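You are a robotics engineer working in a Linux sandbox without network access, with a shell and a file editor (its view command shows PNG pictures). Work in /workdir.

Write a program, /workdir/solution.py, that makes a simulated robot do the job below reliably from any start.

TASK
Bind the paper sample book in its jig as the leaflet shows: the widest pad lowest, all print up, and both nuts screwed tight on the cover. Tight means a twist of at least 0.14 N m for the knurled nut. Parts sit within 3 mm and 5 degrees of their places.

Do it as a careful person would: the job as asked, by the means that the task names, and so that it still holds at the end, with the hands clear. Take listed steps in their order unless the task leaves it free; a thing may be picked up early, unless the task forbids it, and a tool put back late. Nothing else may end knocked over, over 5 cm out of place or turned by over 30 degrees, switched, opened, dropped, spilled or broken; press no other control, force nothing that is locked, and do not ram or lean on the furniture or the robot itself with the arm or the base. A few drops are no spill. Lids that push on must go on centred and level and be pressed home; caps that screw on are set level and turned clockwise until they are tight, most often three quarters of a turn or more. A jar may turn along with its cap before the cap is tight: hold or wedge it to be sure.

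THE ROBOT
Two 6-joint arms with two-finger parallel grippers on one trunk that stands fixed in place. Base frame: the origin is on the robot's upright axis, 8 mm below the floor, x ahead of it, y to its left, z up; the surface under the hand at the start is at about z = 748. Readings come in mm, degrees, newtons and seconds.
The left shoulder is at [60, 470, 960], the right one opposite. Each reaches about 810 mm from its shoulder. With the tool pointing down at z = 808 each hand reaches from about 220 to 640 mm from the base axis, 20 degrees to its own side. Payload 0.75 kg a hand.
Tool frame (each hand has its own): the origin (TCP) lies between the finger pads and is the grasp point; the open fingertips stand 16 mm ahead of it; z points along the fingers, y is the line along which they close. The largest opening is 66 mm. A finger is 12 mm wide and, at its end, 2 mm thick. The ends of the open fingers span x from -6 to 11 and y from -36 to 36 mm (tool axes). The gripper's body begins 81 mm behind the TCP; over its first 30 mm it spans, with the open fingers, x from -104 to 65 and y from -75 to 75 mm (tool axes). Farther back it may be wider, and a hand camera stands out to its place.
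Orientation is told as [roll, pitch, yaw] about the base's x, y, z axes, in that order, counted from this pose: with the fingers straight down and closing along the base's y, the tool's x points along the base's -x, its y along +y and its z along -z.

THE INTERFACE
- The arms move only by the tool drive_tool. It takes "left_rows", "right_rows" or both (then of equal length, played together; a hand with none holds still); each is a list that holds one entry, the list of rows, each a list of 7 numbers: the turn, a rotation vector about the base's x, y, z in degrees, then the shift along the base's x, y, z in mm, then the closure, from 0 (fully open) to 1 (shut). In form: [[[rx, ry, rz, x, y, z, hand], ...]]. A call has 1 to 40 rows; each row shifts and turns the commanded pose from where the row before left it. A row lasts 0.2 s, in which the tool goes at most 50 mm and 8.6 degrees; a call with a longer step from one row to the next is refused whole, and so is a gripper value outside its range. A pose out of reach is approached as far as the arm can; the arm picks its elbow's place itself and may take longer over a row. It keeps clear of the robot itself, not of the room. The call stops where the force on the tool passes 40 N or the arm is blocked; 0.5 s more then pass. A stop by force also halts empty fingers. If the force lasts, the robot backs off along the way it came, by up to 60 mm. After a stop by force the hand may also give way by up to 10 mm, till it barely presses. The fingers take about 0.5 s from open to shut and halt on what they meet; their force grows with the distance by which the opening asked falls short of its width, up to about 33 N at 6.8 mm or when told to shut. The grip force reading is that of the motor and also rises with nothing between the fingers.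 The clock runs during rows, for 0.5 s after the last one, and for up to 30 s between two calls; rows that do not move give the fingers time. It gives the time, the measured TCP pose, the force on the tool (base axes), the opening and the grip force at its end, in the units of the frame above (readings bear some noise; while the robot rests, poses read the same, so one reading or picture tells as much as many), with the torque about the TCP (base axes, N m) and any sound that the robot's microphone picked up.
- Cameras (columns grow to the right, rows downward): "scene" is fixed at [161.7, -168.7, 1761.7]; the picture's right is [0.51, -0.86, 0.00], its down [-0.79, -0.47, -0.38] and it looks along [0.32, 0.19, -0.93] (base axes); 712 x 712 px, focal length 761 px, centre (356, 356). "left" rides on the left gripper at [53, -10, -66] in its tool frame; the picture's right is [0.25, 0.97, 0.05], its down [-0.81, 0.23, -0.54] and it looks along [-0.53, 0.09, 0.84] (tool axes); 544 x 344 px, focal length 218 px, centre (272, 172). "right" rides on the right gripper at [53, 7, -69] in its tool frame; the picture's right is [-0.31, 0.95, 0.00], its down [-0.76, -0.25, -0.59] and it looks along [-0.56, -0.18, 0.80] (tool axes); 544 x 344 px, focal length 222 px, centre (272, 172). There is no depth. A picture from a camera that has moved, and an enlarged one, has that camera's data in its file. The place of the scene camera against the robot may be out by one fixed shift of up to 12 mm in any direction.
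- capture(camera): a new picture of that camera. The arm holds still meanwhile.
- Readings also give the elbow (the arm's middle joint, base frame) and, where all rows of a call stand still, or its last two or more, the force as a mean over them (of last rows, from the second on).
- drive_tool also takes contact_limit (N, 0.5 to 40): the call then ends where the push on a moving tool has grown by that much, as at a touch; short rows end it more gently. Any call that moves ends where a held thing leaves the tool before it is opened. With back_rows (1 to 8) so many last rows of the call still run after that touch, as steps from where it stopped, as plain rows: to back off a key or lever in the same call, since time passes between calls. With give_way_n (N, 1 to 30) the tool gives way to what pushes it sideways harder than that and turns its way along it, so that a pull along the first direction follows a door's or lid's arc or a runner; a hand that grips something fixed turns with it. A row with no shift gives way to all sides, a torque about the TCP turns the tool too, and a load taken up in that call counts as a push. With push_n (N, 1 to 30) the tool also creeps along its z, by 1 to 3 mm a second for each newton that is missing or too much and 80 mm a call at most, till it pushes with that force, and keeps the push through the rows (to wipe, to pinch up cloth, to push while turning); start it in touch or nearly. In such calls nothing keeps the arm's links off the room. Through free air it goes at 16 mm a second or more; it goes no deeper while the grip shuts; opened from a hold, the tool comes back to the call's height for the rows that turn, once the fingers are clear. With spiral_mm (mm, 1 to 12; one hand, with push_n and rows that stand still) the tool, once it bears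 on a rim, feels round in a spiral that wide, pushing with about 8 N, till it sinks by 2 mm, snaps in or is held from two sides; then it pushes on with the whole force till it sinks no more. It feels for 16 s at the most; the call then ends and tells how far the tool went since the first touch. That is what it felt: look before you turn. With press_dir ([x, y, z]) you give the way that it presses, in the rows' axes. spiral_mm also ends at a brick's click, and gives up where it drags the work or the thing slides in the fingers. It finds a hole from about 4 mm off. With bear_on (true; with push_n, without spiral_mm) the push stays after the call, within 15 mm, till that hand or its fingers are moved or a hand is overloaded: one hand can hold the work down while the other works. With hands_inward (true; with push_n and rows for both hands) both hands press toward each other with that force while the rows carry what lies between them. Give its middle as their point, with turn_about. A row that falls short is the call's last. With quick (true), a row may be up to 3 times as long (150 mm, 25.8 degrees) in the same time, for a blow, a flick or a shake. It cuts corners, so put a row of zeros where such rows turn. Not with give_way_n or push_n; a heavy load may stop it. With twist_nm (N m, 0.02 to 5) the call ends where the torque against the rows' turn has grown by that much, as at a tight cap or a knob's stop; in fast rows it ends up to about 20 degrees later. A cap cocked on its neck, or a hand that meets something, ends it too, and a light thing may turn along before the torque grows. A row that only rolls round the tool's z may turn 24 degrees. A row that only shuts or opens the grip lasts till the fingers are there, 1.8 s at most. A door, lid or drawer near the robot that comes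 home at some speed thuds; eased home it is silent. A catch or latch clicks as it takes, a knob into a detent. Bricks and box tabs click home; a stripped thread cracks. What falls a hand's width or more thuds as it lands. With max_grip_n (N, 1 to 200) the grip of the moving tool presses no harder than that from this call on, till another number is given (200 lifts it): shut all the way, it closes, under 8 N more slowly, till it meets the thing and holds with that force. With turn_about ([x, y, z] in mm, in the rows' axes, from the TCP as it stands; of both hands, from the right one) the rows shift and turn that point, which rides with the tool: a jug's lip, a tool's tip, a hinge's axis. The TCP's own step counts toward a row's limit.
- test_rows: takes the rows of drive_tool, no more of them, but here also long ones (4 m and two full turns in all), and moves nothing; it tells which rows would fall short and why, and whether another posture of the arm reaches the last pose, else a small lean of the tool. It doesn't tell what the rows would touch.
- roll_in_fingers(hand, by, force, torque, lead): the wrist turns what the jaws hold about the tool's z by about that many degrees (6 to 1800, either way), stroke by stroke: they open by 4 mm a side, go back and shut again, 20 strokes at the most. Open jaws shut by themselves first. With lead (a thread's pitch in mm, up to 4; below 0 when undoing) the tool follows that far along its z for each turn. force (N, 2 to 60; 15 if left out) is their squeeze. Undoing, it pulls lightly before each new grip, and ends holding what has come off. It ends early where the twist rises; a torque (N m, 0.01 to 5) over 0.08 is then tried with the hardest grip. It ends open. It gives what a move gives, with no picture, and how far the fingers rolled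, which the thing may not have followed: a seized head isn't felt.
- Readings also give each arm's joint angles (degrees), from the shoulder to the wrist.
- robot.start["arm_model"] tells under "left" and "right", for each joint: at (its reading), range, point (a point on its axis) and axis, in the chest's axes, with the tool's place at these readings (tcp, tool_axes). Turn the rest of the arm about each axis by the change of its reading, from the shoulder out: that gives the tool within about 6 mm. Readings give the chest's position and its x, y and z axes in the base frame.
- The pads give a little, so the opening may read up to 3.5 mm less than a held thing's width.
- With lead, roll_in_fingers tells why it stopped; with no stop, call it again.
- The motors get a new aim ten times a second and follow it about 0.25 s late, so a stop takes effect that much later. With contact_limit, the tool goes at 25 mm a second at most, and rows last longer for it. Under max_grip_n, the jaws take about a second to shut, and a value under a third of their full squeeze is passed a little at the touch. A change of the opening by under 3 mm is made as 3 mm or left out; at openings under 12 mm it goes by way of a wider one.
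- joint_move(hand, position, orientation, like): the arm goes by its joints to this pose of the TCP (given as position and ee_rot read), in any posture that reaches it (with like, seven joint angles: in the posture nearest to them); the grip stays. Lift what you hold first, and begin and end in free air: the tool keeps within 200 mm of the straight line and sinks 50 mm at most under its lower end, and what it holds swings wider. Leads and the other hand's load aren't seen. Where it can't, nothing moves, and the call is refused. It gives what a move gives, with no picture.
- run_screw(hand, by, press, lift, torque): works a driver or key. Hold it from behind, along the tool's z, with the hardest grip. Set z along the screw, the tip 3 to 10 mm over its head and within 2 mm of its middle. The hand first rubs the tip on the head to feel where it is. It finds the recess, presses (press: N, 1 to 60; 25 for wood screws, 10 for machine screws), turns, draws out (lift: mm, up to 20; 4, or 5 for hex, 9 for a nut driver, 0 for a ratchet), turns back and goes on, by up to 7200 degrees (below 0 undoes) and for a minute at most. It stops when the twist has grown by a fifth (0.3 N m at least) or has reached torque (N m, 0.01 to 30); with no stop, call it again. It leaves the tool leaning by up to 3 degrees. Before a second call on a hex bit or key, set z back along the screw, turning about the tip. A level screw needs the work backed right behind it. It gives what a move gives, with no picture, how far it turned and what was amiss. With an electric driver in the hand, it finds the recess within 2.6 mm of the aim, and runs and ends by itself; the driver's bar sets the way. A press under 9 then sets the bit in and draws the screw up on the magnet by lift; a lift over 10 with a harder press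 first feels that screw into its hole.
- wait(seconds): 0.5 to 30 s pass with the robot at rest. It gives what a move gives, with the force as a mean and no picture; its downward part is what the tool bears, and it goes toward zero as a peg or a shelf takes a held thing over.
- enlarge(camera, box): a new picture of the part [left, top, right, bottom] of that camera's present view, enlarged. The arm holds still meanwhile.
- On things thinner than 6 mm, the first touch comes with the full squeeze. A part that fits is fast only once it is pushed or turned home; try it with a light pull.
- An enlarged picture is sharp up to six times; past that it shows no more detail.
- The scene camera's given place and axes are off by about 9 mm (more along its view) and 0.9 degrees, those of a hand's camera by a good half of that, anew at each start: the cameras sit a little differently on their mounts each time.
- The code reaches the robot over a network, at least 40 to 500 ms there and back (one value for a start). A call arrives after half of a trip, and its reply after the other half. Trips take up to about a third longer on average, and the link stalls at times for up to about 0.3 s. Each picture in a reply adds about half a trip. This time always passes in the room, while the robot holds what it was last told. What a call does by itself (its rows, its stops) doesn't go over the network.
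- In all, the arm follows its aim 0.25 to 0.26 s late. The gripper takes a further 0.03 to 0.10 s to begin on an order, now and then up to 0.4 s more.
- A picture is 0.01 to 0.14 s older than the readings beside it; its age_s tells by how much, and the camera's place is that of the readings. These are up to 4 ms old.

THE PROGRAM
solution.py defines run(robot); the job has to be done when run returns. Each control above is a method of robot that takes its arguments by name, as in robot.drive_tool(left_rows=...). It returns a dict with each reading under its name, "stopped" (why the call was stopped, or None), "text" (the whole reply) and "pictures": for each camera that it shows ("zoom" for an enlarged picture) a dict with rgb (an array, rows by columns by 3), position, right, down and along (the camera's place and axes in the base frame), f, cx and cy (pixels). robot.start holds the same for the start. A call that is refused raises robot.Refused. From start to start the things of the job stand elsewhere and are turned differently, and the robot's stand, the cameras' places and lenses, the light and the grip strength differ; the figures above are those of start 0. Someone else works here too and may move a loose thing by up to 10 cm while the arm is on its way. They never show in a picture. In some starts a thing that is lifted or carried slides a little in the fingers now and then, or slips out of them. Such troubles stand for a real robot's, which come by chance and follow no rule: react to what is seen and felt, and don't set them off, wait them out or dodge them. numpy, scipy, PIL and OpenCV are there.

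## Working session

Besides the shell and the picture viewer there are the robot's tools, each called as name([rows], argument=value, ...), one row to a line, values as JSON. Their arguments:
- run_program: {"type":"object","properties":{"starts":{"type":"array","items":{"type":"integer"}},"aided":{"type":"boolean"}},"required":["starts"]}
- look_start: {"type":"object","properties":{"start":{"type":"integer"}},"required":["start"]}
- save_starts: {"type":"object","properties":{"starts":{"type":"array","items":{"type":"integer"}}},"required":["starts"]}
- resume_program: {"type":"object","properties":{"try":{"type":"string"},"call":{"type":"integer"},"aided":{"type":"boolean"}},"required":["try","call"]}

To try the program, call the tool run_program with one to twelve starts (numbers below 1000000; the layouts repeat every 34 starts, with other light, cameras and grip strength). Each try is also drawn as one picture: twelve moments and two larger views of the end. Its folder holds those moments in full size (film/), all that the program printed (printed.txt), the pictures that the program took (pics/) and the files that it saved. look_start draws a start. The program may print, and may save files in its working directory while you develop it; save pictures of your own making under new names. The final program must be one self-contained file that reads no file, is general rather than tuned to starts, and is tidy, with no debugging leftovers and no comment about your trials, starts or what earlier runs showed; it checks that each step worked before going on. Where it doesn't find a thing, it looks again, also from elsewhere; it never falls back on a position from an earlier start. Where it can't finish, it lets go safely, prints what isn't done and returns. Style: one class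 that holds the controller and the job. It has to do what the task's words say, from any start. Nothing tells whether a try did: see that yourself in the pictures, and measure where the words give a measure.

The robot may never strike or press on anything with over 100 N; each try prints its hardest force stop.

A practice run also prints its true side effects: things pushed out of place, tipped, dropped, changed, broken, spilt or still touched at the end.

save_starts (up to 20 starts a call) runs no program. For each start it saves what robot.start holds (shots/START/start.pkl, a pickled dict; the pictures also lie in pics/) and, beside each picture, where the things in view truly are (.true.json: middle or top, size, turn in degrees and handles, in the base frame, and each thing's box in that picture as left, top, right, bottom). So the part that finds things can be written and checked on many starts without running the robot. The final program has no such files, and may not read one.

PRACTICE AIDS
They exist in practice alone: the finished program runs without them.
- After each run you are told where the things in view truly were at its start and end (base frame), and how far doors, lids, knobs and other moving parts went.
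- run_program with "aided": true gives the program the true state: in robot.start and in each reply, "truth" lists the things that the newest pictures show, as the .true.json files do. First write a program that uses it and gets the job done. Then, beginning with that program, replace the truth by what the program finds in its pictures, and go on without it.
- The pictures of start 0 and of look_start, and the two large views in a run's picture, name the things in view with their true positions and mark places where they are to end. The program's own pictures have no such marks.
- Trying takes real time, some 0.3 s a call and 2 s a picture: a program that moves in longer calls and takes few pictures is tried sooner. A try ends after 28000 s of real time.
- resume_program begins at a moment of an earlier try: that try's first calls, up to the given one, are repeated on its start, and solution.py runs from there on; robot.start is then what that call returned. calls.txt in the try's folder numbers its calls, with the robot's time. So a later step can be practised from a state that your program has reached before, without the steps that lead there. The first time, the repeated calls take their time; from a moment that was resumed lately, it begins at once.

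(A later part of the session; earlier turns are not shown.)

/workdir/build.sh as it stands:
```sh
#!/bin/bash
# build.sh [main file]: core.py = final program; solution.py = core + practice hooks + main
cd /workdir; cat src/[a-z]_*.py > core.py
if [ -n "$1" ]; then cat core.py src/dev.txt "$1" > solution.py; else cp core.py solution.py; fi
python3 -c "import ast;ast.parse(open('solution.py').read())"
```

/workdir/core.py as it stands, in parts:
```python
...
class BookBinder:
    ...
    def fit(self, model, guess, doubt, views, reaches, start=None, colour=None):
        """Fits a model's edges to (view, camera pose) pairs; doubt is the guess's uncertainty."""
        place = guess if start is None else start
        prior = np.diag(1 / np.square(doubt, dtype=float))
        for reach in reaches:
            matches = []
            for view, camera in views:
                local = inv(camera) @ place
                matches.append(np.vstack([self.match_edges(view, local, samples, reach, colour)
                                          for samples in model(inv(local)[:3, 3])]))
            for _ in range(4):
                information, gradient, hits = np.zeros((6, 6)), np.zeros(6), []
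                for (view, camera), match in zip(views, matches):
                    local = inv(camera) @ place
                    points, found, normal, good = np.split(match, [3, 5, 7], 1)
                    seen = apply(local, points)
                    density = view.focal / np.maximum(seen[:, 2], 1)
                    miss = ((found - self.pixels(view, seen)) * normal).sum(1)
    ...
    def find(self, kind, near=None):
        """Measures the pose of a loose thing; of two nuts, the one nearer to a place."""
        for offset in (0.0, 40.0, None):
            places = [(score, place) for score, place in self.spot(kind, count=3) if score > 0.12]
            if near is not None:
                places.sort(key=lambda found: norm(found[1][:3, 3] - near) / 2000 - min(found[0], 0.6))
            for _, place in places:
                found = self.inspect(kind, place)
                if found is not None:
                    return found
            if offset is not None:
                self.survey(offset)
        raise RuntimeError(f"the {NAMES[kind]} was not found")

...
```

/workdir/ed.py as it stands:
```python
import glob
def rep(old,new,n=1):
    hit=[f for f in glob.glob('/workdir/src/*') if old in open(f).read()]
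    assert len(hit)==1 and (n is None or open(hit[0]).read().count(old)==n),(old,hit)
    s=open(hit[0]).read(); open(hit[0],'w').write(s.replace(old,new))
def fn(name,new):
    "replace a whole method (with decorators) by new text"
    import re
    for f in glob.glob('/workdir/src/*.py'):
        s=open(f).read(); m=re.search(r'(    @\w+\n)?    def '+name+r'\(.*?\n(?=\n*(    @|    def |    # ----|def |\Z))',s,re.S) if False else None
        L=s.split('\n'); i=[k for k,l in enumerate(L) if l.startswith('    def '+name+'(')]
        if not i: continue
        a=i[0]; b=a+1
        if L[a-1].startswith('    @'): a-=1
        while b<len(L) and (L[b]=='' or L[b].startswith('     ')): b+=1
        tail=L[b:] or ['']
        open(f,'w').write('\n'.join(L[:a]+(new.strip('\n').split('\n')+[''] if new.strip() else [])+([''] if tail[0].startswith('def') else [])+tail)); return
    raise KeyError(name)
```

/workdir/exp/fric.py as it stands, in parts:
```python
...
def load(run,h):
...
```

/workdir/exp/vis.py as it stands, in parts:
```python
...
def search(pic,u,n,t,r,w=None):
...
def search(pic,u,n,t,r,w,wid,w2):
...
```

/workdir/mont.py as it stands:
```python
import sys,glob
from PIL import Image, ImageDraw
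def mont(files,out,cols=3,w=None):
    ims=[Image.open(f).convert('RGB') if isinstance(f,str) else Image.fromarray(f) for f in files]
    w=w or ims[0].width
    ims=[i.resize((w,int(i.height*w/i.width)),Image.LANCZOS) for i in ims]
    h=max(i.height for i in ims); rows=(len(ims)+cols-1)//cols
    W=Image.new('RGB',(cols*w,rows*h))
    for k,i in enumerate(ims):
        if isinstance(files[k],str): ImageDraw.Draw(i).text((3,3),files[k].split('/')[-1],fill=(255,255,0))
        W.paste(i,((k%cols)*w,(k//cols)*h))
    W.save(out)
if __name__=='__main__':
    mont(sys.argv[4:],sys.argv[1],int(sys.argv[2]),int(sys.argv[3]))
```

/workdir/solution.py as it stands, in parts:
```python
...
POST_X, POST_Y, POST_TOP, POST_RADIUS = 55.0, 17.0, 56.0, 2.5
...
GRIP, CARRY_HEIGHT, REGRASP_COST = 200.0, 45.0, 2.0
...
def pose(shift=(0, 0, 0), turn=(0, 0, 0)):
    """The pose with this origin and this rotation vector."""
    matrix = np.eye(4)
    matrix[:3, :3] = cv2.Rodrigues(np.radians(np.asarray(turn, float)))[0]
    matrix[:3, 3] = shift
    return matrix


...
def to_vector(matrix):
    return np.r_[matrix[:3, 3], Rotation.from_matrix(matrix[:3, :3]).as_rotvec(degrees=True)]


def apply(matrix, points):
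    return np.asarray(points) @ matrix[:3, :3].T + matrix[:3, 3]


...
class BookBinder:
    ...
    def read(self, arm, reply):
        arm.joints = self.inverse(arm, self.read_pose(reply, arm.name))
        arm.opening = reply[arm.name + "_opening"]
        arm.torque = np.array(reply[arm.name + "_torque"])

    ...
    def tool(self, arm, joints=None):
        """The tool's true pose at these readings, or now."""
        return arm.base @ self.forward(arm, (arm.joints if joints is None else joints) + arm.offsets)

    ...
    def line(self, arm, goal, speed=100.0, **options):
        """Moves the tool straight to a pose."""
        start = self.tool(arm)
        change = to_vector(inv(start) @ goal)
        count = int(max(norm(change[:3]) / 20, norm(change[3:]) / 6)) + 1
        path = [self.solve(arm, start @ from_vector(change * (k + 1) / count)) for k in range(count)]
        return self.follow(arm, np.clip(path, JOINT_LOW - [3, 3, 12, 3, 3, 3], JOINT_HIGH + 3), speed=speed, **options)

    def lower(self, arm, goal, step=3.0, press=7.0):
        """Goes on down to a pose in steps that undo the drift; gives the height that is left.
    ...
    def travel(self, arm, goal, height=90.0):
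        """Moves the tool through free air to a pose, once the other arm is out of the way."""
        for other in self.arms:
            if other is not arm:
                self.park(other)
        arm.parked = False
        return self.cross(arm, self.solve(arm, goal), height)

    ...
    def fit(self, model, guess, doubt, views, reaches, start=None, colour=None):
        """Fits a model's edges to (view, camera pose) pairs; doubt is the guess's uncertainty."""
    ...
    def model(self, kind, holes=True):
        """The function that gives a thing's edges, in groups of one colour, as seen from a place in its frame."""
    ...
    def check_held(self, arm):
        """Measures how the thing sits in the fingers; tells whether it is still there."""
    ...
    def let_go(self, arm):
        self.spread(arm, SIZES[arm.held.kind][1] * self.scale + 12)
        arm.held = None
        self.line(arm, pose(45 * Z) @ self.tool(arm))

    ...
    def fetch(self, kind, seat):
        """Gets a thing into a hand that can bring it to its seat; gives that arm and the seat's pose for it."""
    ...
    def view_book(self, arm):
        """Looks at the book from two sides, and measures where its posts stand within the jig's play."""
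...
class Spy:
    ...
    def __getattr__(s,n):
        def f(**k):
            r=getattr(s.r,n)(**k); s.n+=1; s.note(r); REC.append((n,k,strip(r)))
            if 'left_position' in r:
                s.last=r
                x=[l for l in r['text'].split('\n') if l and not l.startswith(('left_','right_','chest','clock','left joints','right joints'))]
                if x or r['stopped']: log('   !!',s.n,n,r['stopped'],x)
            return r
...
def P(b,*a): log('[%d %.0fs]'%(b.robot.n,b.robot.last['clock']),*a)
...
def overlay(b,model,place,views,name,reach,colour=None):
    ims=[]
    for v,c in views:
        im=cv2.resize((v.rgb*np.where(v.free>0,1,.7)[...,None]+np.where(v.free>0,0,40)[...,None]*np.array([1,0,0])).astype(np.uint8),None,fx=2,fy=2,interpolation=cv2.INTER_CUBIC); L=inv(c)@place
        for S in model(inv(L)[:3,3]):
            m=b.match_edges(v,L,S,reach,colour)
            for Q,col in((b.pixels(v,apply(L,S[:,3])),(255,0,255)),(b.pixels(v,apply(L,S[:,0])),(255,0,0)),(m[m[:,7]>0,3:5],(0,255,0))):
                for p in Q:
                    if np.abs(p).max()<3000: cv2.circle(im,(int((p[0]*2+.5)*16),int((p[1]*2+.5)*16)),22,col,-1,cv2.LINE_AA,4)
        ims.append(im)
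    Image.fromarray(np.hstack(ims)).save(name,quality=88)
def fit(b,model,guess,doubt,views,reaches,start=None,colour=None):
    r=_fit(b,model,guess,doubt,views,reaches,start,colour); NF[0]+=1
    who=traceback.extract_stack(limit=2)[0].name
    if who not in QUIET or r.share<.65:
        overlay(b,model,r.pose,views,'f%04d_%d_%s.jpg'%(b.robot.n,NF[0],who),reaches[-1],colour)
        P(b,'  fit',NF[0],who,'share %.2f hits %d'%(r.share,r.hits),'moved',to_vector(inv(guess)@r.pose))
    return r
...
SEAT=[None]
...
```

```bash
cd /workdir; for i in 3 2 1; do echo $(./L $i); grep -E "PLAN|PICK|ADDED|ENGAGED|!!|Error|end cpu| line$" $(./L $i)/log.txt | cut -c1-150 | tr -s ' '; done
```

```text
/workdir/runs/021_start1
[95 186s] PLAN blue [338.44 -94.37 735.3 -0.95 -0.41 32.18] right lean 10 e -9 flip 1 cost 0.31 direct
[108 198s] PICK blue True 51.0 [ 0.04 -0.26 1.11 -0.15 -0. 0.04]
[111 204s] holes [-0.59 0.6 12.99 -0.59 0.41 13.28] lag2 0.71 Fz 2.4 line
[140 222s] ENGAGED True
[148 230s] ADDED blue
[154 248s] PLAN green [331.2 100.34 744. 4.03 -5.36 97.35] left lean 20 e -27 flip 0 cost 1.46 direct
[167 260s] PICK green True 45.6 [-0.59 -0.05 2.94 0.02 0.29 0.05]
[170 268s] holes [ 0.91 0.29 14. 0.9 0.22 13.57] lag2 0.60 Fz 2.4 line
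[182 277s] holes [-2.86 -0.04 20.41 -2.86 0.26 19.51] lag2 2.83 Fz -4.3 line
[184 278s] holes [-1.08 -0.3 11.68 -1.08 -0.38 10.84] lag2 0.59 Fz 0.9 line
[211 296s] holes [-0.81 -1.52 20.84 -0.81 -2.18 20.22] lag2 2.86 Fz -4.3 line
[213 297s] holes [-0.67 0.29 14.82 -0.68 -0.18 14.72] lag2 2.83 Fz -1.6 line
[220 302s] holes [-2.09 -1.48 20.27 -2.09 -1.69 19.59] lag2 2.66 Fz -3.9 line
[222 303s] holes [ 0.01 -0.94 11.69 0.01 -1.25 11.19] lag2 0.33 Fz 0.0 line
[231 310s] holes [-1.61 0.24 20.01 -1.62 0.24 19.12] lag2 2.96 Fz -4.1 line
[233 311s] holes [-0.71 0.48 13.58 -0.71 -0.28 13.63] lag2 0.42 Fz 2.2 line
[258 326s] ENGAGED True
[266 335s] ADDED green
[271 343s] PLAN yellow [549.07 201.52 747.85 -0.31 -0.35 77.54] left lean 20 e -9 flip 0 cost 2.98 direct
[283 359s] PICK yellow True 39.9 [ 0.24 -0.16 0.89 -0.23 -0.17 0.08]
[286 367s] holes [ 0.27 1.04 16.1 0.27 0.75 16.22] lag2 0.94 Fz 1.1 line
[306 380s] ENGAGED True
[314 388s] ADDED yellow
[320 404s] PLAN pink [ 528.05 -366.78 733.96 -0.18 -0.52 107.51] right lean 15 e 9 flip 1 cost 0.14 direct
[333 420s] PICK pink True 34.2 [ 0.26 -0.36 1.94 0.16 0.06 -0.08]
 !! 334 drive_tool stopped in row 12 (right hand): the held thing left the tool; the commanded pose is now the measured one ['stopped in row 12 (rig
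[334 424s] ENGAGED False
 b.add(k); P(b,'ADDED',k); dump(b)
 raise RuntimeError("not seated")
RuntimeError: not seated
[345 444s] end cpu 22
/workdir/runs/021_start2
[96 198s] PLAN blue [535.07 -62.3 742.21 0.21 0.41 90.79] right lean 20 e -9 flip 0 cost 3.34 [340. -75. 742.07 0. 0. 84.85]
[108 211s] PICK blue True 54.0 [ 0.66 0.44 0.98 -0.27 0. -0.47]
[123 229s] PLAN blue [341.84 -73.41 742.55 -0.33 -0.19 84.89] right lean 10 e -9 flip 1 cost 0.96 direct
[135 244s] PICK blue True 54.0 [ 2.35 -0.42 0.36 -0.24 -0.52 -0.02]
[138 251s] holes [ 0.9 -0.89 12.37 0.9 -0.71 12.42] lag2 0.23 Fz 2.2 line
[166 268s] ENGAGED True
[174 277s] ADDED blue
[180 292s] PLAN green [345.53 101.38 748.3 -10.91 0.59 -2.03] left lean 15 e -18 flip 0 cost 1.05 direct
[193 309s] PICK green True 48.0 [1.18 0.06 0.17 0.17 0.04 0.48]
[196 319s] holes [ 1.69 1.06 13.25 1.69 0.64 13.6 ] lag2 0.74 Fz 2.5 line
[223 335s] ENGAGED True
[231 344s] ADDED green
[236 352s] PLAN yellow [518.88 132.58 754.95 -3.82 -22.83 133.89] left lean 0 e 36 flip 0 cost 3.66 [300. 100. 742.41 -0. -0. -95.14]
[249 372s] PICK yellow True 42.0 [-0.45 -0.1 1.96 -0.17 0. -0.08]
[264 393s] PLAN yellow [300.23 99.73 743.27 -0.33 0.67 -95.19] right lean 20 e 0 flip 1 cost 0.29 direct
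[277 413s] PICK yellow True 42.0 [ 1.47 -0.52 0.77 -0.19 -0.26 0.09]
[280 417s] holes [ 0.48 -1.38 12.91 0.48 -0.65 12.84] lag2 0.26 Fz 2.7 line
[288 423s] holes [ 0.07 -0.54 21.85 0.07 -0.45 21.85] lag2 2.98 Fz -4.0 line
[290 425s] holes [-0.59 -0.61 14.11 -0.59 0.12 13.92] lag2 0.36 Fz 1.1 line
[312 438s] ENGAGED True
[320 446s] ADDED yellow
[325 455s] PLAN pink [ 535.12 -332.19 741.95 0.99 0.16 10.01] right lean 5 e 0 flip 1 cost 0.38 direct
[338 471s] PICK pink True 36.2 [ 0.55 -0.5 0.88 0.6 -0.04 0.02]
[341 478s] holes [ 2.13 -2.02 9.12 2.13 -2.02 9.96] lag2 0.38 Fz -0.1 line
[358 489s] ENGAGED True
[366 498s] ADDED pink
[372 511s] PLAN dark [397.25 304.99 743.42 0. -0.25 143.43] left lean 25 e -9 flip 0 cost 0.33 direct
[387 525s] PICK dark True 30.0 [ 1.47 -0.16 -1.2 2.71 0.38 -1.15]
[390 531s] holes [ 0.05 0.61 13.31 0.05 0.56 13.59] lag2 0.41 Fz 2.4 line
[399 538s] holes [-0.83 -0.96 18.95 -0.83 -1.08 18.29] lag2 3.07 Fz -4.2 line
[401 540s] holes [-0.38 0.35 13.39 -0.38 -0.16 13.03] lag2 0.32 Fz 2.3 line
[413 548s] holes [-0.64 -0.98 19.42 -0.64 -1.47 18.87] lag2 3.25 Fz -4.1 line
[415 550s] holes [ 0.47 -0.01 13.69 0.47 -0.04 13.55] lag2 0.48 Fz 2.5 line
[429 559s] ENGAGED True
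[437 567s] ADDED dark
[437 567s] end cpu 29
/workdir/runs/021_start7
[94 188s] PLAN blue [337.44 39.45 738.63 -0.03 0.07 60.81] left lean 10 e 9 flip 0 cost 0.49 direct
[107 206s] PICK blue True 53.0 [-1.52 0.04 1.28 0.22 -0.1 0.1 ]
[110 215s] holes [ 0.54 -0.39 14.38 0.54 -0.8 14.74] lag2 0.19 Fz 1.8 line
[122 224s] holes [-2.42 -2.02 19.44 -2.42 -2.1 18.67] lag2 2.86 Fz -4.0 line
[124 226s] holes [-0.24 -0.46 14.91 -0.24 -0.42 14.83] lag2 -0.01 Fz 0.6 line
[133 233s] holes [-3.37 -1.14 19.11 -3.37 -0.87 18.61] lag2 2.74 Fz -4.6 line
[135 235s] holes [ 0.1 0.22 15.51 0.1 0.24 16.1 ] lag2 -0.06 Fz 2.6 line
[162 253s] ENGAGED True
[170 262s] ADDED blue
[175 270s] PLAN green [386.7 264.89 750.64 0.41 0.33 99.2 ] left lean 20 e 18 flip 0 cost 1.01 direct
[188 289s] PICK green True 47.2 [-1.44 -0.21 0.6 -0.12 0.42 0.51]
[191 296s] holes [-1.44 -0.54 14.1 -1.44 -0.67 14.18] lag2 0.06 Fz 1.1 line
[205 308s] holes [-2.13 -2.32 20.53 -2.13 -2.64 19.7 ] lag2 2.78 Fz -4.5 line
[207 309s] holes [-0.45 -0.52 14.78 -0.45 -0.8 14.88] lag2 0.02 Fz 1.1 line
[217 318s] holes [-1.51 -1.11 22.61 -1.51 -1.47 22.07] lag2 2.61 Fz -4.0 line
[219 319s] holes [-0.88 -1.67 14.05 -0.88 -2.29 13.73] lag2 0.06 Fz 1.4 line
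[246 338s] ENGAGED True
[254 346s] ADDED green
[259 354s] PLAN yellow [635.31 364.77 737.26 0.08 0.04 -81.16] left lean 15 e 9 flip 0 cost 1.11 direct
[272 368s] PICK yellow True 41.3 [-0.44 -0.25 1.1 -0.91 0.28 -0.09]
[275 374s] holes [-0.31 0.05 15.79 -0.31 -0.36 16.18] lag2 -0.12 Fz 2.2 line
[299 390s] ENGAGED True
[307 400s] ADDED yellow
[313 417s] PLAN pink [ 434.87 -323.83 747.5 8.1 2.21 -137.5 ] right lean 30 e 18 flip 1 cost 1.80 direct
 !! 326 drive_tool stopped in row 5 (right hand): the held thing left the tool; the commanded pose is now the measured one ['stopped in row 5 (right
[329 445s] PICK pink False 48.8 
[336 454s] PLAN pink [ 443.39 -326.86 747.99 6.71 6.69 -151.15] right lean 15 e 27 flip 0 cost 2.69 [ 300. -100. 737.72 -0. -0. -
[339 466s] PICK pink False 65.5 
[346 475s] PLAN pink [ 383.31 -335.24 744.98 4.72 3.2 -151.68] right lean 15 e 9 flip 0 cost 2.35 [300. -75. 737.72 -0. -0. -90.96]
[359 490s] PICK pink True 35.5 [-1.67 0.03 1.13 -0.04 0.21 -0.03]
[374 509s] PLAN pink [300.37 -73.78 738.52 1.44 -1.51 -90.76] left lean 15 e -9 flip 0 cost 0.28 direct
[388 532s] PICK pink True 35.5 [ 0.88 -0.16 0.89 -0.17 -0.29 0.09]
[391 537s] holes [-0.01 3.22 16.78 -0.02 3.26 17.63] lag2 1.18 Fz 1.4 line
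[398 542s] holes [-0.65 -0.04 19.56 -0.66 -0.57 19.43] lag2 3.42 Fz -3.9 line
[400 544s] holes [ 2.1 3.51 19.87 2.1 3.31 21.13] lag2 1.55 Fz 1.2 line
[406 549s] holes [-1.96 0.31 19.41 -1.96 0.48 19.29] lag2 3.28 Fz -4.7 line
[408 550s] holes [-0.75 2.18 14.55 -0.75 2.27 14.89] lag2 0.68 Fz 1.9 line
[426 563s] ENGAGED True
[434 573s] ADDED pink
[440 590s] PLAN dark [540.87 -44.53 737.69 -0.79 -0.61 76.48] right lean 25 e -18 flip 0 cost 2.58 [300. 125. 737.8 0. 0. 89.03]
[454 605s] PICK dark True 29.6 [-0.84 0.4 -1.38 -0. 0.45 0.46]
[467 630s] PLAN dark [300.6 125.53 738.55 -0.3 -0.08 88.7 ] left lean 15 e 0 flip 0 cost 0.13 direct
 !! 481 drive_tool stopped in row 1 (left hand): the force on the tool passed its limit at 46 N (the readings are from after the stop); the commande
 !! 482 drive_tool None ['stops so far: 1, the hardest at 46 N']
 !! 483 drive_tool None ['stops so far: 1, the hardest at 46 N']
[483 647s] PICK dark False 42.5 
 !! 484 drive_tool None ['stops so far: 1, the hardest at 46 N']
 !! 485 joint_move None ['stops so far: 1, the hardest at 46 N']
 !! 486 drive_tool None ['stops so far: 1, the hardest at 46 N']
 !! 489 drive_tool None ['stops so far: 1, the hardest at 46 N']
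[490 655s] PLAN dark [297.54 123.66 738.69 -0.19 0.02 88.24] left lean 15 e 0 flip 0 cost 0.11 direct
 !! 491 drive_tool None ['stops so far: 1, the hardest at 46 N']
 !! 492 drive_tool None ['stops so far: 1, the hardest at 46 N']
 !! 494 drive_tool None ['stops so far: 1, the hardest at 46 N']
 !! 496 drive_tool None ['stops so far: 1, the hardest at 46 N']
 !! 497 drive_tool None ['stops so far: 1, the hardest at 46 N']
 !! 498 drive_tool None ['stops so far: 1, the hardest at 46 N']
 !! 499 drive_tool None ['stops so far: 1, the hardest at 46 N']
 !! 500 drive_tool None ['stops so far: 1, the hardest at 46 N']
 !! 501 drive_tool None ['stops so far: 1, the hardest at 46 N']
 !! 502 drive_tool None ['stops so far: 1, the hardest at 46 N']
[503 669s] PICK dark True 29.6 [-2.24 -0.12 -0.6 -0.2 -0.2 0.13]
 !! 504 drive_tool None ['stops so far: 1, the hardest at 46 N']
 !! 506 drive_tool None ['stops so far: 1, the hardest at 46 N']
[506 676s] holes [ 1.13 0.55 15.5 1.13 0.9 15.71] lag2 0.13 Fz 2.8 line
 !! 507 drive_tool None ['stops so far: 1, the hardest at 46 N']
 !! 508 drive_tool None ['stops so far: 1, the hardest at 46 N']
 !! 509 drive_tool None ['stops so far: 1, the hardest at 46 N']
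 !! 510 drive_tool None ['stops so far: 1, the hardest at 46 N']
 !! 511 drive_tool None ['stops so far: 1, the hardest at 46 N']
 !! 512 drive_tool None ['stops so far: 1, the hardest at 46 N']
 !! 513 drive_tool None ['stops so far: 1, the hardest at 46 N']
 !! 515 drive_tool None ['stops so far: 1, the hardest at 46 N']
 !! 516 drive_tool None ['stops so far: 1, the hardest at 46 N']
 !! 517 drive_tool None ['stops so far: 1, the hardest at 46 N']
 !! 518 drive_tool None ['stops so far: 1, the hardest at 46 N']
 !! 519 drive_tool None ['stops so far: 1, the hardest at 46 N']
[520 687s] ENGAGED True
 !! 521 drive_tool None ['stops so far: 1, the hardest at 46 N']
 !! 522 drive_tool None ['stops so far: 1, the hardest at 46 N']
 !! 523 drive_tool None ['stops so far: 1, the hardest at 46 N']
 !! 526 drive_tool None ['stops so far: 1, the hardest at 46 N']
[528 696s] ADDED dark
[528 696s] end cpu 33
```

```bash
cd /workdir; cat > rec.py <<'E'
import pickle,numpy as np,sys,os,re
np.set_printoptions(precision=1,suppress=True,linewidth=200)
d=sys.argv[1] if '/' in sys.argv[1] else '/workdir/runs/'+sys.argv[1]
R=pickle.load(open(d+'/rec.pkl','rb')); m=re.search(r"^RESUME=\(.*,(\d+)\)",open(d+'/solution.py').read(),re.M); o=int(m[1]) if m else 0
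for i in range(int(sys.argv[2]),int(sys.argv[3])+1):
    n,k,r=R[i-o]; h='left' if 'left_rows' in k else 'right'
    if n!='drive_tool': print(i,n); continue
    rows=np.array(k[h+'_rows'][0]); print(i,h[0],len(rows),rows.sum(0)[3:6],'c%.2f'%rows[-1,6],r[h+'_position'],'F',r[h+'_force'],'T',r[h+'_torque'],r[h+'_opening'],r[h+'_gripper_force'],r['stopped'] or '')
E
python3 rec.py 021_start7 473 483; python3 rec.py 021_start7 320 328; python3 - <<'E'
from ed import *
rep("'left joints','right joints'))]","'left joints','right joints','stops so far','stopped in'))]")
E
cat > exp/m3.py <<'E'
RESUME=('021_start2',437)
def main(b):
    seat=b.board@pose(np.array([POST_X,POST_Y,b.stack])*b.scale)
    arm,seat=b.fetch('brass',seat); SEAT[0]=seat
    tips=8*b.scale
    b.travel(arm, seat @ pose(Z * (tips + 26)) @ inv(arm.held.pose), CARRY_HEIGHT)
    for k in range(4):
        b.check_held(arm)
        b.line(arm, seat @ pose(Z * (tips + 14)) @ inv(arm.held.pose))
        h=b.lower(arm, seat @ inv(arm.held.pose),2.5)
        b.check_held(arm)
        if h<tips-1.2: break
        b.line(arm, seat @ pose(Z * (tips + 24)) @ inv(arm.held.pose))
    P(b,arm.joints,to_vector(arm.held.pose))
    for k in range(1,5):
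        h=apply(inv(seat)@b.tool(arm)@arm.held.pose,0*Z)[2]
        b.line(arm,seat@pose(Z*(h-3),-Z*10*k)@inv(arm.held.pose)); P(b,arm.torque)
    b.check_held(arm)
    b.let_go(arm)
    b.fit(b.model('brass'),seat@pose(Z*6),(2,2,4,5,5,.01),b.view_book(arm),(6,4,2,1))
E
./build.sh exp/m3.py
```

```text
473 l 1 [-0.8  0.  -5. ] c0.35 [303.5, 111.8, 773.5] F [0.6, -1.3, 2.2] T [0.17, 0.09, 0.03] 42.5 0.0 
474 l 1 [-1.  1. -5.] c0.35 [301.9, 113.0, 768.6] F [1.0, -1.8, 1.8] T [0.15, 0.12, 0.04] 42.5 0.1 
475 l 1 [-0.1  0.3 -5. ] c0.35 [300.5, 114.6, 762.9] F [-1.2, 1.6, 2.4] T [0.18, 0.08, 0.07] 42.5 0.0 
476 l 1 [ 0.7 -0.6 -5. ] c0.35 [300.3, 115.3, 756.5] F [-1.7, 3.4, 2.2] T [0.2, 0.15, 0.07] 42.5 0.0 
477 l 1 [ 0.8 -1.  -2.3] c0.35 [300.4, 115.2, 756.4] F [-3.2, 6.4, 8.6] T [0.24, 0.32, 0.0] 42.5 0.6 
478 l 1 [ 0.7 -0.9 -2.2] c0.35 [300.5, 115.1, 756.3] F [-6.3, 10.8, 13.7] T [0.17, 0.38, -0.05] 42.9 0.9 
479 l 1 [ 0.7 -0.9 -2.1] c0.35 [300.8, 115.0, 756.3] F [-6.4, 10.7, 18.9] T [0.42, 0.64, -0.11] 43.3 2.6 
480 l 1 [ 0.5 -0.8 -2.1] c0.35 [301.0, 115.4, 756.2] F [-8.4, 13.5, 24.8] T [0.47, 0.75, -0.14] 43.7 2.6 
481 l 2 [0. 0. 0.] c1.00 [301.2, 113.1, 756.4] F [2.3, -4.8, 2.4] T [-0.13, 0.01, -0.08] 36.7 0.1 stopped in row 1 (left hand): the force on the tool passed its limit at 46 N (the readings are from after the stop); the commanded pose is now the measured one
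482 l 2 [0. 0. 0.] c0.35 [300.5, 113.3, 756.6] F [1.0, -1.4, 0.7] T [-0.16, -0.13, -0.01] 42.5 0.0 
483 l 4 [-0.  -1.9 56.2] c0.35 [297.9, 115.5, 799.0] F [1.5, -1.1, -4.3] T [-0.17, -0.09, -0.04] 42.5 0.1 
320 r 1 [-0.6  1.9 -5.1] c0.26 [412.4, -355.6, 777.6] F [-3.9, -1.1, 3.4] T [-0.16, 0.05, -0.07] 49.1 0.0 
321 r 1 [-0.6  1.8 -5.1] c0.26 [412.2, -353.8, 773.1] F [-3.9, -1.0, 3.3] T [-0.17, 0.04, -0.03] 49.1 0.1 
322 r 1 [-0.6  0.8 -5.1] c0.26 [411.4, -352.4, 768.2] F [-4.4, -1.4, 2.5] T [-0.03, 0.04, -0.03] 49.1 0.1 
323 r 1 [-0.2  0.1 -5.1] c0.26 [410.9, -352.2, 762.8] F [-3.6, -0.7, 4.0] T [-0.19, 0.04, -0.03] 49.1 0.1 
324 r 1 [-0.  -0.  -4.4] c0.26 [411.1, -351.9, 758.3] F [-3.1, -0.7, 3.8] T [-0.16, 0.11, -0.01] 49.1 0.1 
325 r 2 [0. 0. 0.] c1.00 [411.9, -350.8, 758.4] F [-3.1, -0.2, 2.7] T [0.07, -0.02, 0.02] 35.5 30.1 
326 r 5 [ 8.2 -1.3 56.2] c1.00 [419.4, -352.1, 806.1] F [0.4, -0.1, -0.7] T [0.11, 0.0, 0.04] 0.0 22.3 stopped in row 5 (right hand): the held thing left the tool; the commanded pose is now the measured one
327 r 4 [-10.3   0.  -51.6] c1.00 [415.4, -351.4, 766.4] F [-6.5, -3.3, 17.7] T [-0.08, 0.04, 0.03] 0.0 22.4 
328 r 2 [0. 0. 0.] c0.26 [410.4, -351.9, 758.3] F [-1.6, 0.3, 1.4] T [0.13, -0.03, 0.01] 48.8 0.1 
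```

resume_program(try="021_start2", call=437, aided=true)

```text
start 2: the program ran to its end; ended at 588 s after 11 calls; force stops 0; side effects: none; picture: runs/022_start2/film.png
truly, at the start (base frame, mm): sample pad middle [537.0, -62.0, 748.0], turned 91.0 degrees; sample pad middle [348.0, 102.0, 752.0], turned -2.0 degrees; sample pad middle [521.0, 130.0, 760.0], turned 136.0 degrees; sample pad middle [537.0, -332.0, 748.0], turned 10.0 degrees; front cover middle [400.0, 305.0, 745.0], turned 143.0 degrees; knurled nut middle [286.0, -11.0, 750.0], turned 45.0 degrees; knurled nut middle [346.0, -421.0, 750.0], turned -142.0 degrees; back board middle [438.0, -33.0, 778.0], turned -95.0 degrees; paper rest middle [351.0, -271.0, 749.0], turned -95.0 degrees; paper rest middle [468.0, 249.0, 749.0], turned 57.0 degrees
truly, at the end (base frame, mm): sample pad middle [438.0, -34.0, 760.0], turned -95.0 degrees; sample pad middle [441.0, -34.0, 769.0], turned -95.0 degrees; sample pad middle [444.0, -34.0, 779.0], turned -96.0 degrees; sample pad middle [447.0, -34.0, 789.0], turned -95.0 degrees; front cover middle [450.0, -35.0, 796.0], turned -95.0 degrees; knurled nut middle [286.0, -11.0, 750.0], turned 45.0 degrees; knurled nut middle [346.0, -421.0, 750.0], turned -142.0 degrees; back board middle [438.0, -34.0, 778.0], turned -95.0 degrees; paper rest middle [351.0, -271.0, 749.0], turned -95.0 degrees; leaflet middle [690.0, -57.0, 874.0], turned -95.0 degrees; rocket fin middle [303.0, 635.0, 772.0], turned -85.0 degrees; rocket fin middle [251.0, 630.0, 772.0], turned -85.0 degrees; rocket fin middle [355.0, 640.0, 772.0], turned -85.0 degrees; rocket fin middle [200.0, 626.0, 772.0], turned -85.0 degrees; fin holder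 middle [277.0, 633.0, 749.0], turned -85.0 degrees; paper rest middle [468.0, 249.0, 749.0], turned 57.0 degrees
EXC ValueError('cannot reshape array of size 0 into shape (0,newaxis,2)')
```

```bash
cd /workdir; head -90 $(./L)/log.txt | cut -c1-150 | tr -s ' '; python3 mont.py pics/a.png 4 450 $(./L)/f0*{pick,held}.jpg
```

```text
[443 582s] fit 1 measure share 0.14 hits 21 moved [-1.3 -0.15 -9.65 0.12 0.45 0. ]
Traceback (most recent call last):
 File "solution.py", line 1086, in run
 try: main(b)
 ~~~~^^^
 File "solution.py", line 1113, in main
 arm,seat=b.fetch('brass',seat); SEAT[0]=seat
 ~~~~~~~^^^^^^^^^^^^^^
 File "solution.py", line 919, in fetch
 place = self.find(kind, seat[:3, 3]) if place is None else place
 ~~~~~~~~~^^^^^^^^^^^^^^^^^^^
 File "solution.py", line 750, in find
 found = self.inspect(kind, place)
 File "solution.py", line 775, in inspect
 found = self.measure(kind, place, [(view, self.camera(view)) for view in views])
 File "solution.py", line 783, in measure
 return self.fit(self.model(kind), place, (8, 8, 8, 1, 1, 0.01), views, (8, 5, 3, 1.5, 1))
 ~~~~~~~~^^^^^^^^^^^^^^^^^^^^^^^^^^^^^^^^^^^^^^^^^^^^^^^^^^^^^^^^^^^^^^^^^^^^^^^^^^
 File "solution.py", line 1046, in fit
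 r=_fit(b,model,guess,doubt,views,reaches,start,colour); NF[0]+=1
 File "solution.py", line 564, in fit
 matches.append(np.vstack([self.match_edges(view, local, samples, reach, colour)
 ~~~~~~~~~~~~~~~~^^^^^^^^^^^^^^^^^^^^^^^^^^^^^^^^^^^^^
 File "solution.py", line 518, in match_edges
 free = self.sample(view.free, spots, cv2.INTER_NEAREST).all(1)
 ~~~~~~~~~~~^^^^^^^^^^^^^^^^^^^^^^^^^^^^^^^^^^^^^
 File "solution.py", line 511, in sample
 values = cv2.remap(image, pixels.reshape(len(pixels), -1, 2), None, method)
 ~~~~~~~~~~~~~~^^^^^^^^^^^^^^^^^^^^
ValueError: cannot reshape array of size 0 into shape (0,newaxis,2)
[448 588s] end cpu 0Traceback (most recent call last):
  File "/workdir/mont.py", line 14, in <module>
    mont(sys.argv[4:],sys.argv[1],int(sys.argv[2]),int(sys.argv[3]))
    ~~~~^^^^^^^^^^^^^^^^^^^^^^^^^^^^^^^^^^^^^^^^^^^^^^^^^^^^^^^^^^^^
  File "/workdir/mont.py", line 4, in mont
    ims=[Image.open(f).convert('RGB') if isinstance(f,str) else Image.fromarray(f) for f in files]
         ~~~~~~~~~~^^^
    fp = builtins.open(filename, "rb")
FileNotFoundError: [Errno 2] No such file or directory: '/workdir/runs/022_start2/f0*pick.jpg'
```

View /workdir/pics/a.png

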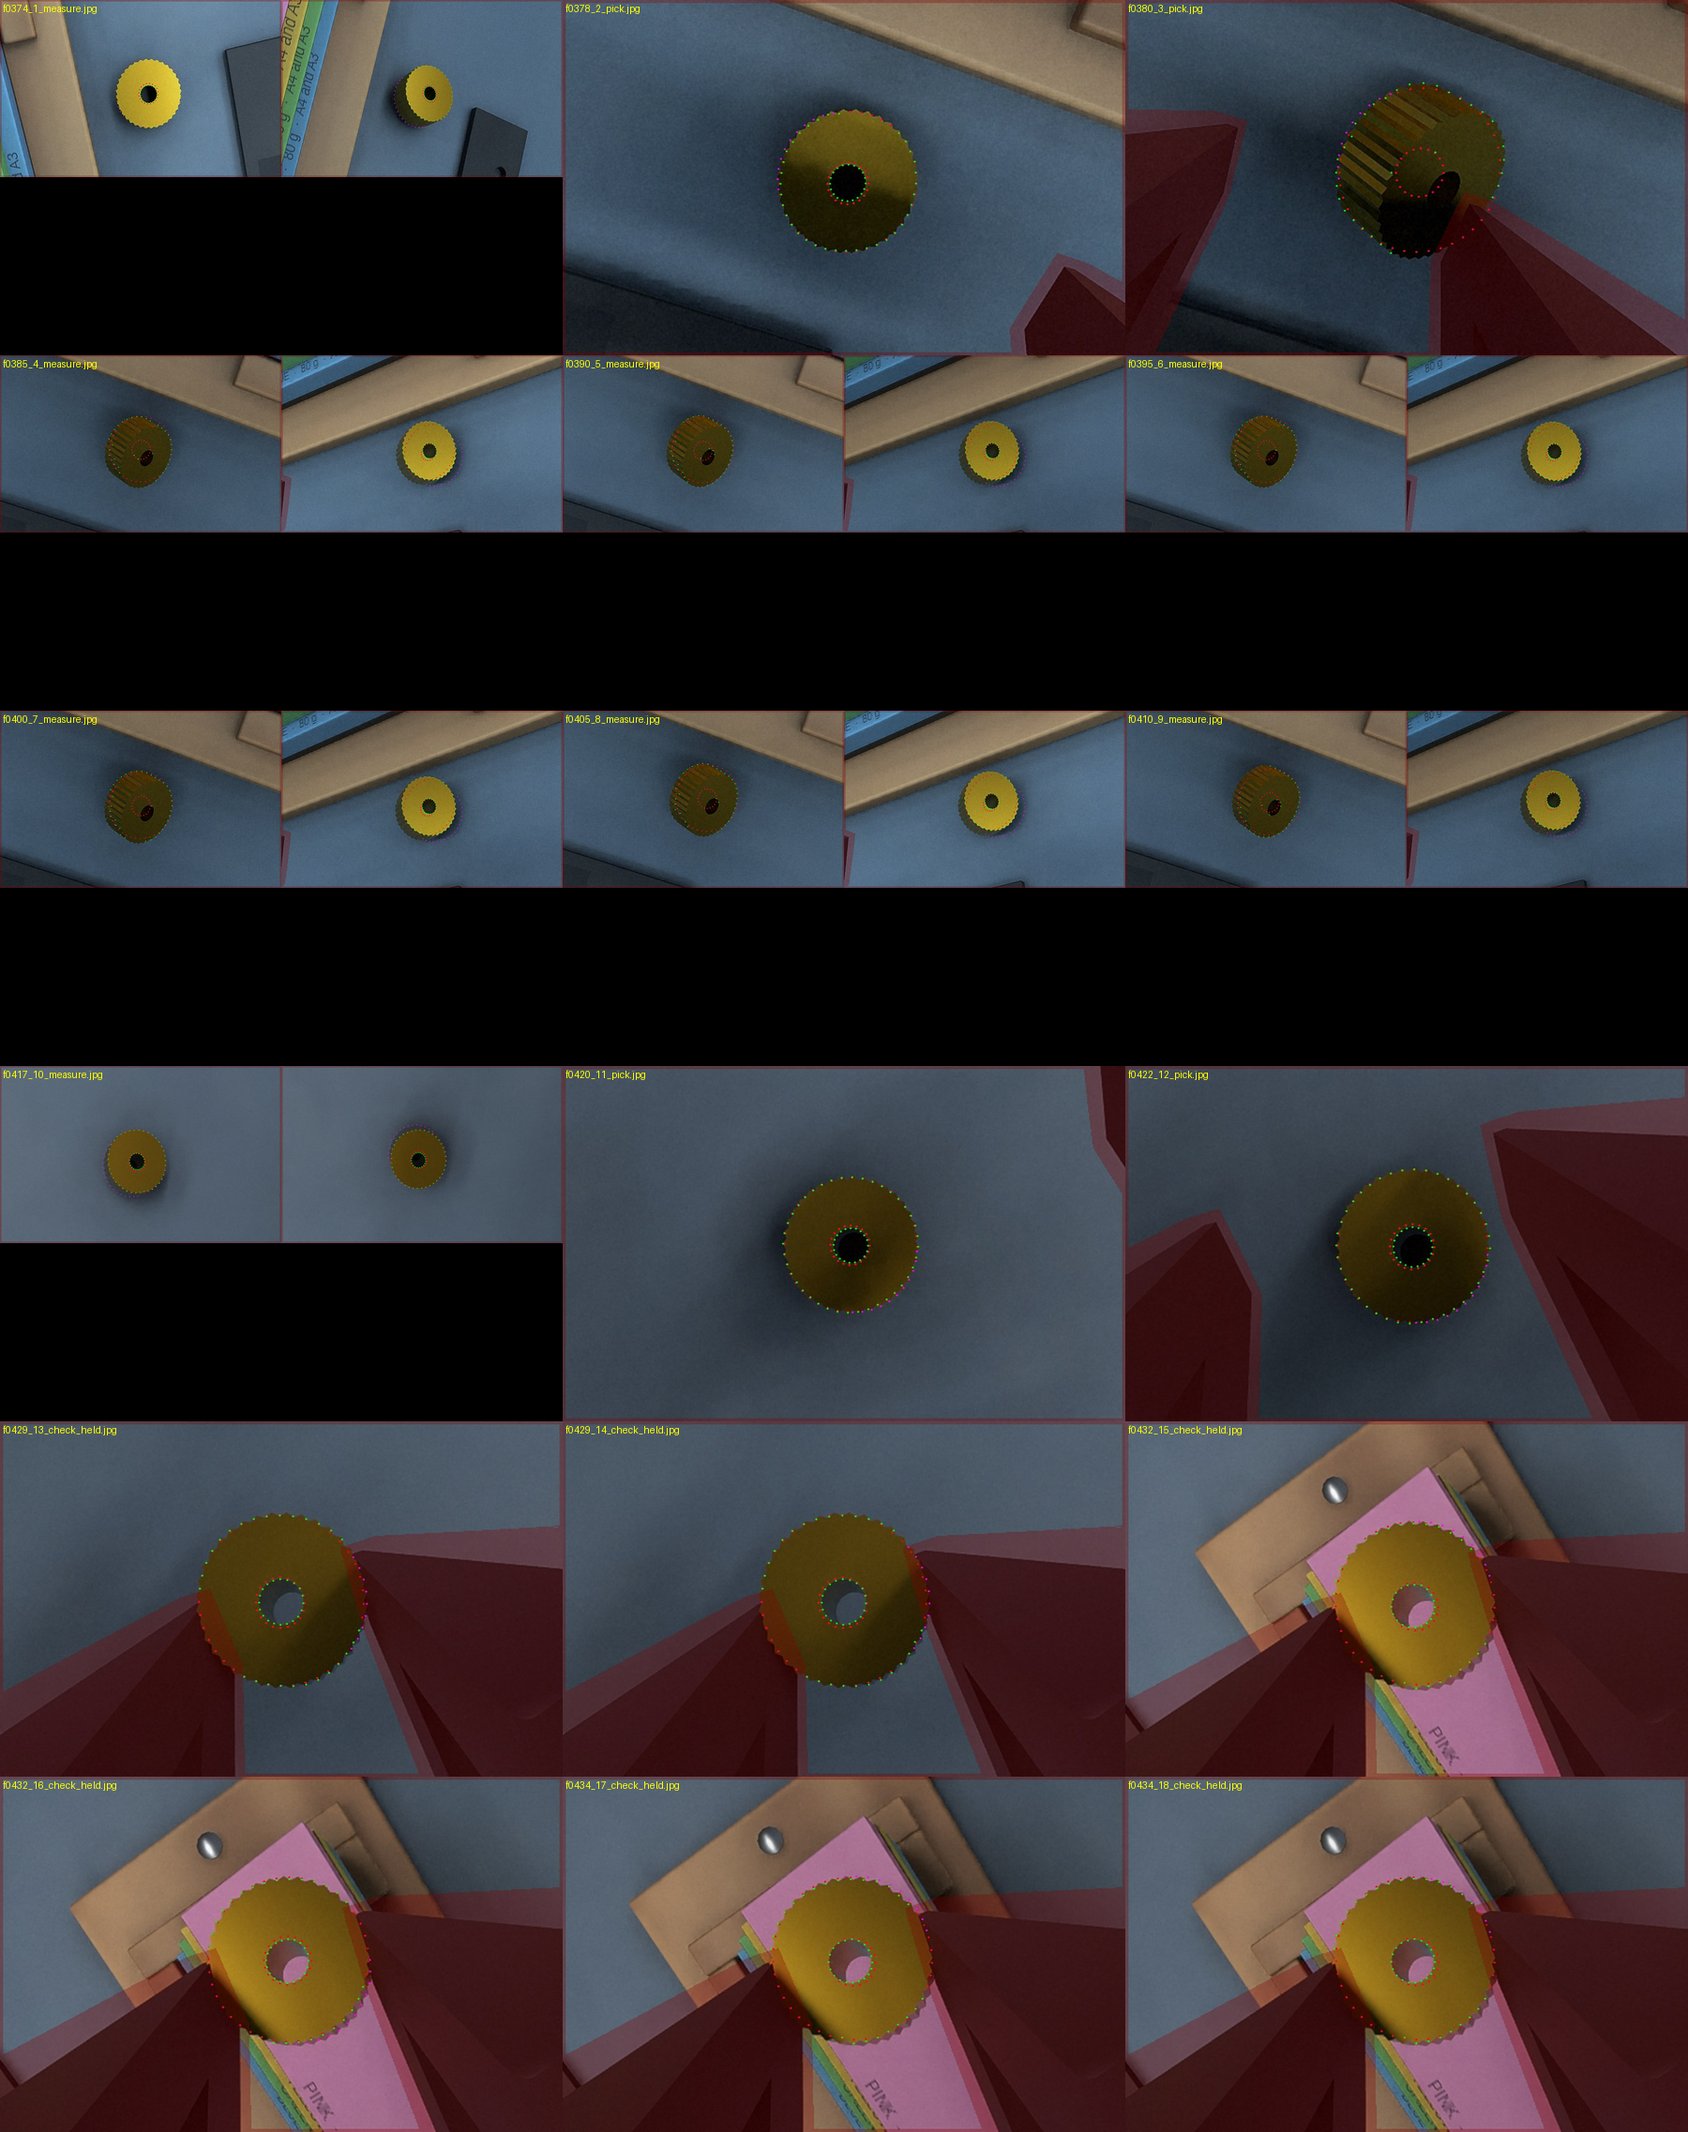

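```bash
cd /workdir; python3 - <<'E'
from ed import *
rep("for samples in model(inv(local)[:3, 3])]))","for samples in model(inv(local)[:3, 3]) if len(samples)]))")
rep("""        for S in model(inv(L)[:3,3]):
""","""        for S in filter(len,model(inv(L)[:3,3])):
""")
E
grep -A7 survey runs/021_start2/log.txt | cut -c1-200; python3 mont.py pics/a.png 1 900 $(./L)/f0*.jpg runs/021_start2/map*.png
```

```text
[84 171s] survey; leaflet [591.22 -48.   742.09  -0.    -0.   -95.1 ] 413.62452609394467
    blue [(0.6, [536.0, -62.0]), (0.23, [532.0, -150.0])]
    green [(0.9, [346.0, 106.0]), (0.33, [434.0, 104.0])]
    yellow [(0.84, [522.0, 130.0]), (0.36, [464.0, 194.0])]
    pink [(0.97, [536.0, -332.0]), (0.35, [450.0, -348.0])]
    dark [(0.84, [398.0, 302.0]), (0.66, [224.0, 50.0])]
    brass [(0.96, [284.0, -10.0]), (0.83, [344.0, -422.0]), (0.35, [478.0, 18.0]), (0.34, [468.0, -104.0])]
[90 182s]   fit 21 view_book share 0.71 hits 80 moved [-0.1   0.25  0.   -0.   -0.    0.1 ]
```

View /workdir/pics/a.png

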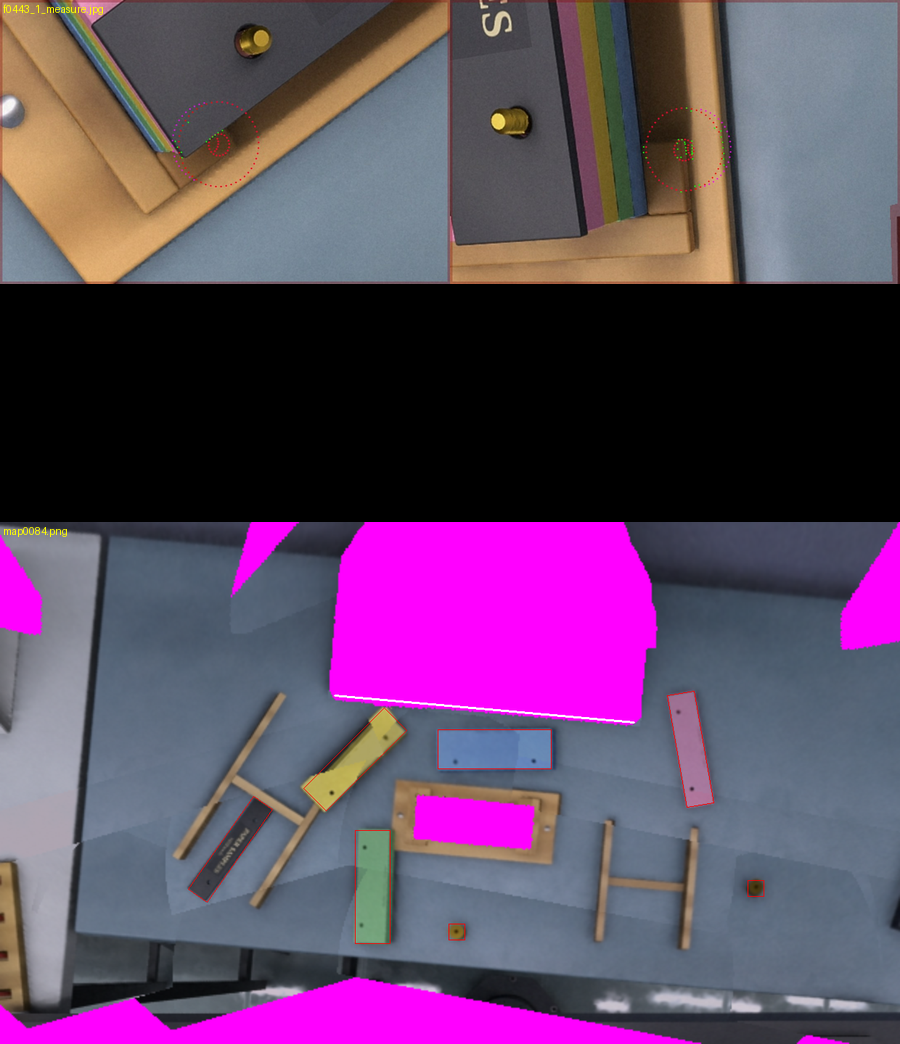

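```bash
cd /workdir; python3 - <<'E'
from ed import *
rep("norm(found[1][:3, 3] - near) / 2000 - min(found[0], 0.6))","norm(found[1][:3, 3] - near) / 3000 - min(found[0], 0.8))")
E
sed -i "s#^    arm,seat=b.fetch#    savemap(b,'map.png')\n    arm,seat=b.fetch#" exp/m3.py; ./build.sh exp/m3.py
```

```text
(no output)
```

resume_program(try="021_start2", call=437, aided=true)

```text
start 2: the program ran to its end; ended at 628 s after 46 calls; force stops 0; side effects: none; picture: runs/023_start2/film.png
truly, at the start (base frame, mm): sample pad middle [537.0, -62.0, 748.0], turned 91.0 degrees; sample pad middle [348.0, 102.0, 752.0], turned -2.0 degrees; sample pad middle [521.0, 130.0, 760.0], turned 136.0 degrees; sample pad middle [537.0, -332.0, 748.0], turned 10.0 degrees; front cover middle [400.0, 305.0, 745.0], turned 143.0 degrees; knurled nut middle [286.0, -11.0, 750.0], turned 45.0 degrees; knurled nut middle [346.0, -421.0, 750.0], turned -142.0 degrees; back board middle [438.0, -33.0, 778.0], turned -95.0 degrees; paper rest middle [351.0, -271.0, 749.0], turned -95.0 degrees; paper rest middle [468.0, 249.0, 749.0], turned 57.0 degrees
truly, at the end (base frame, mm): sample pad middle [438.0, -33.0, 760.0], turned -95.0 degrees; sample pad middle [442.0, -33.0, 769.0], turned -95.0 degrees; sample pad middle [445.0, -33.0, 779.0], turned -95.0 degrees; sample pad middle [447.0, -34.0, 789.0], turned -95.0 degrees; front cover middle [450.0, -34.0, 796.0], turned -95.0 degrees; knurled nut middle [286.0, -11.0, 750.0], turned 45.0 degrees; knurled nut middle [450.0, -88.0, 810.0], turned 3.0 degrees; back board middle [438.0, -33.0, 778.0], turned -95.0 degrees; leaflet middle [690.0, -57.0, 874.0], turned -95.0 degrees; paper rest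 middle [351.0, -271.0, 749.0], turned -95.0 degrees; paper rest middle [468.0, 249.0, 749.0], turned 57.0 degrees; rocket fin middle [303.0, 635.0, 772.0], turned -85.0 degrees; rocket fin middle [251.0, 630.0, 772.0], turned -85.0 degrees; rocket fin middle [355.0, 640.0, 772.0], turned -85.0 degrees; rocket fin middle [200.0, 626.0, 772.0], turned -85.0 degrees; fin holder middle [277.0, 633.0, 749.0], turned -85.0 degrees
```

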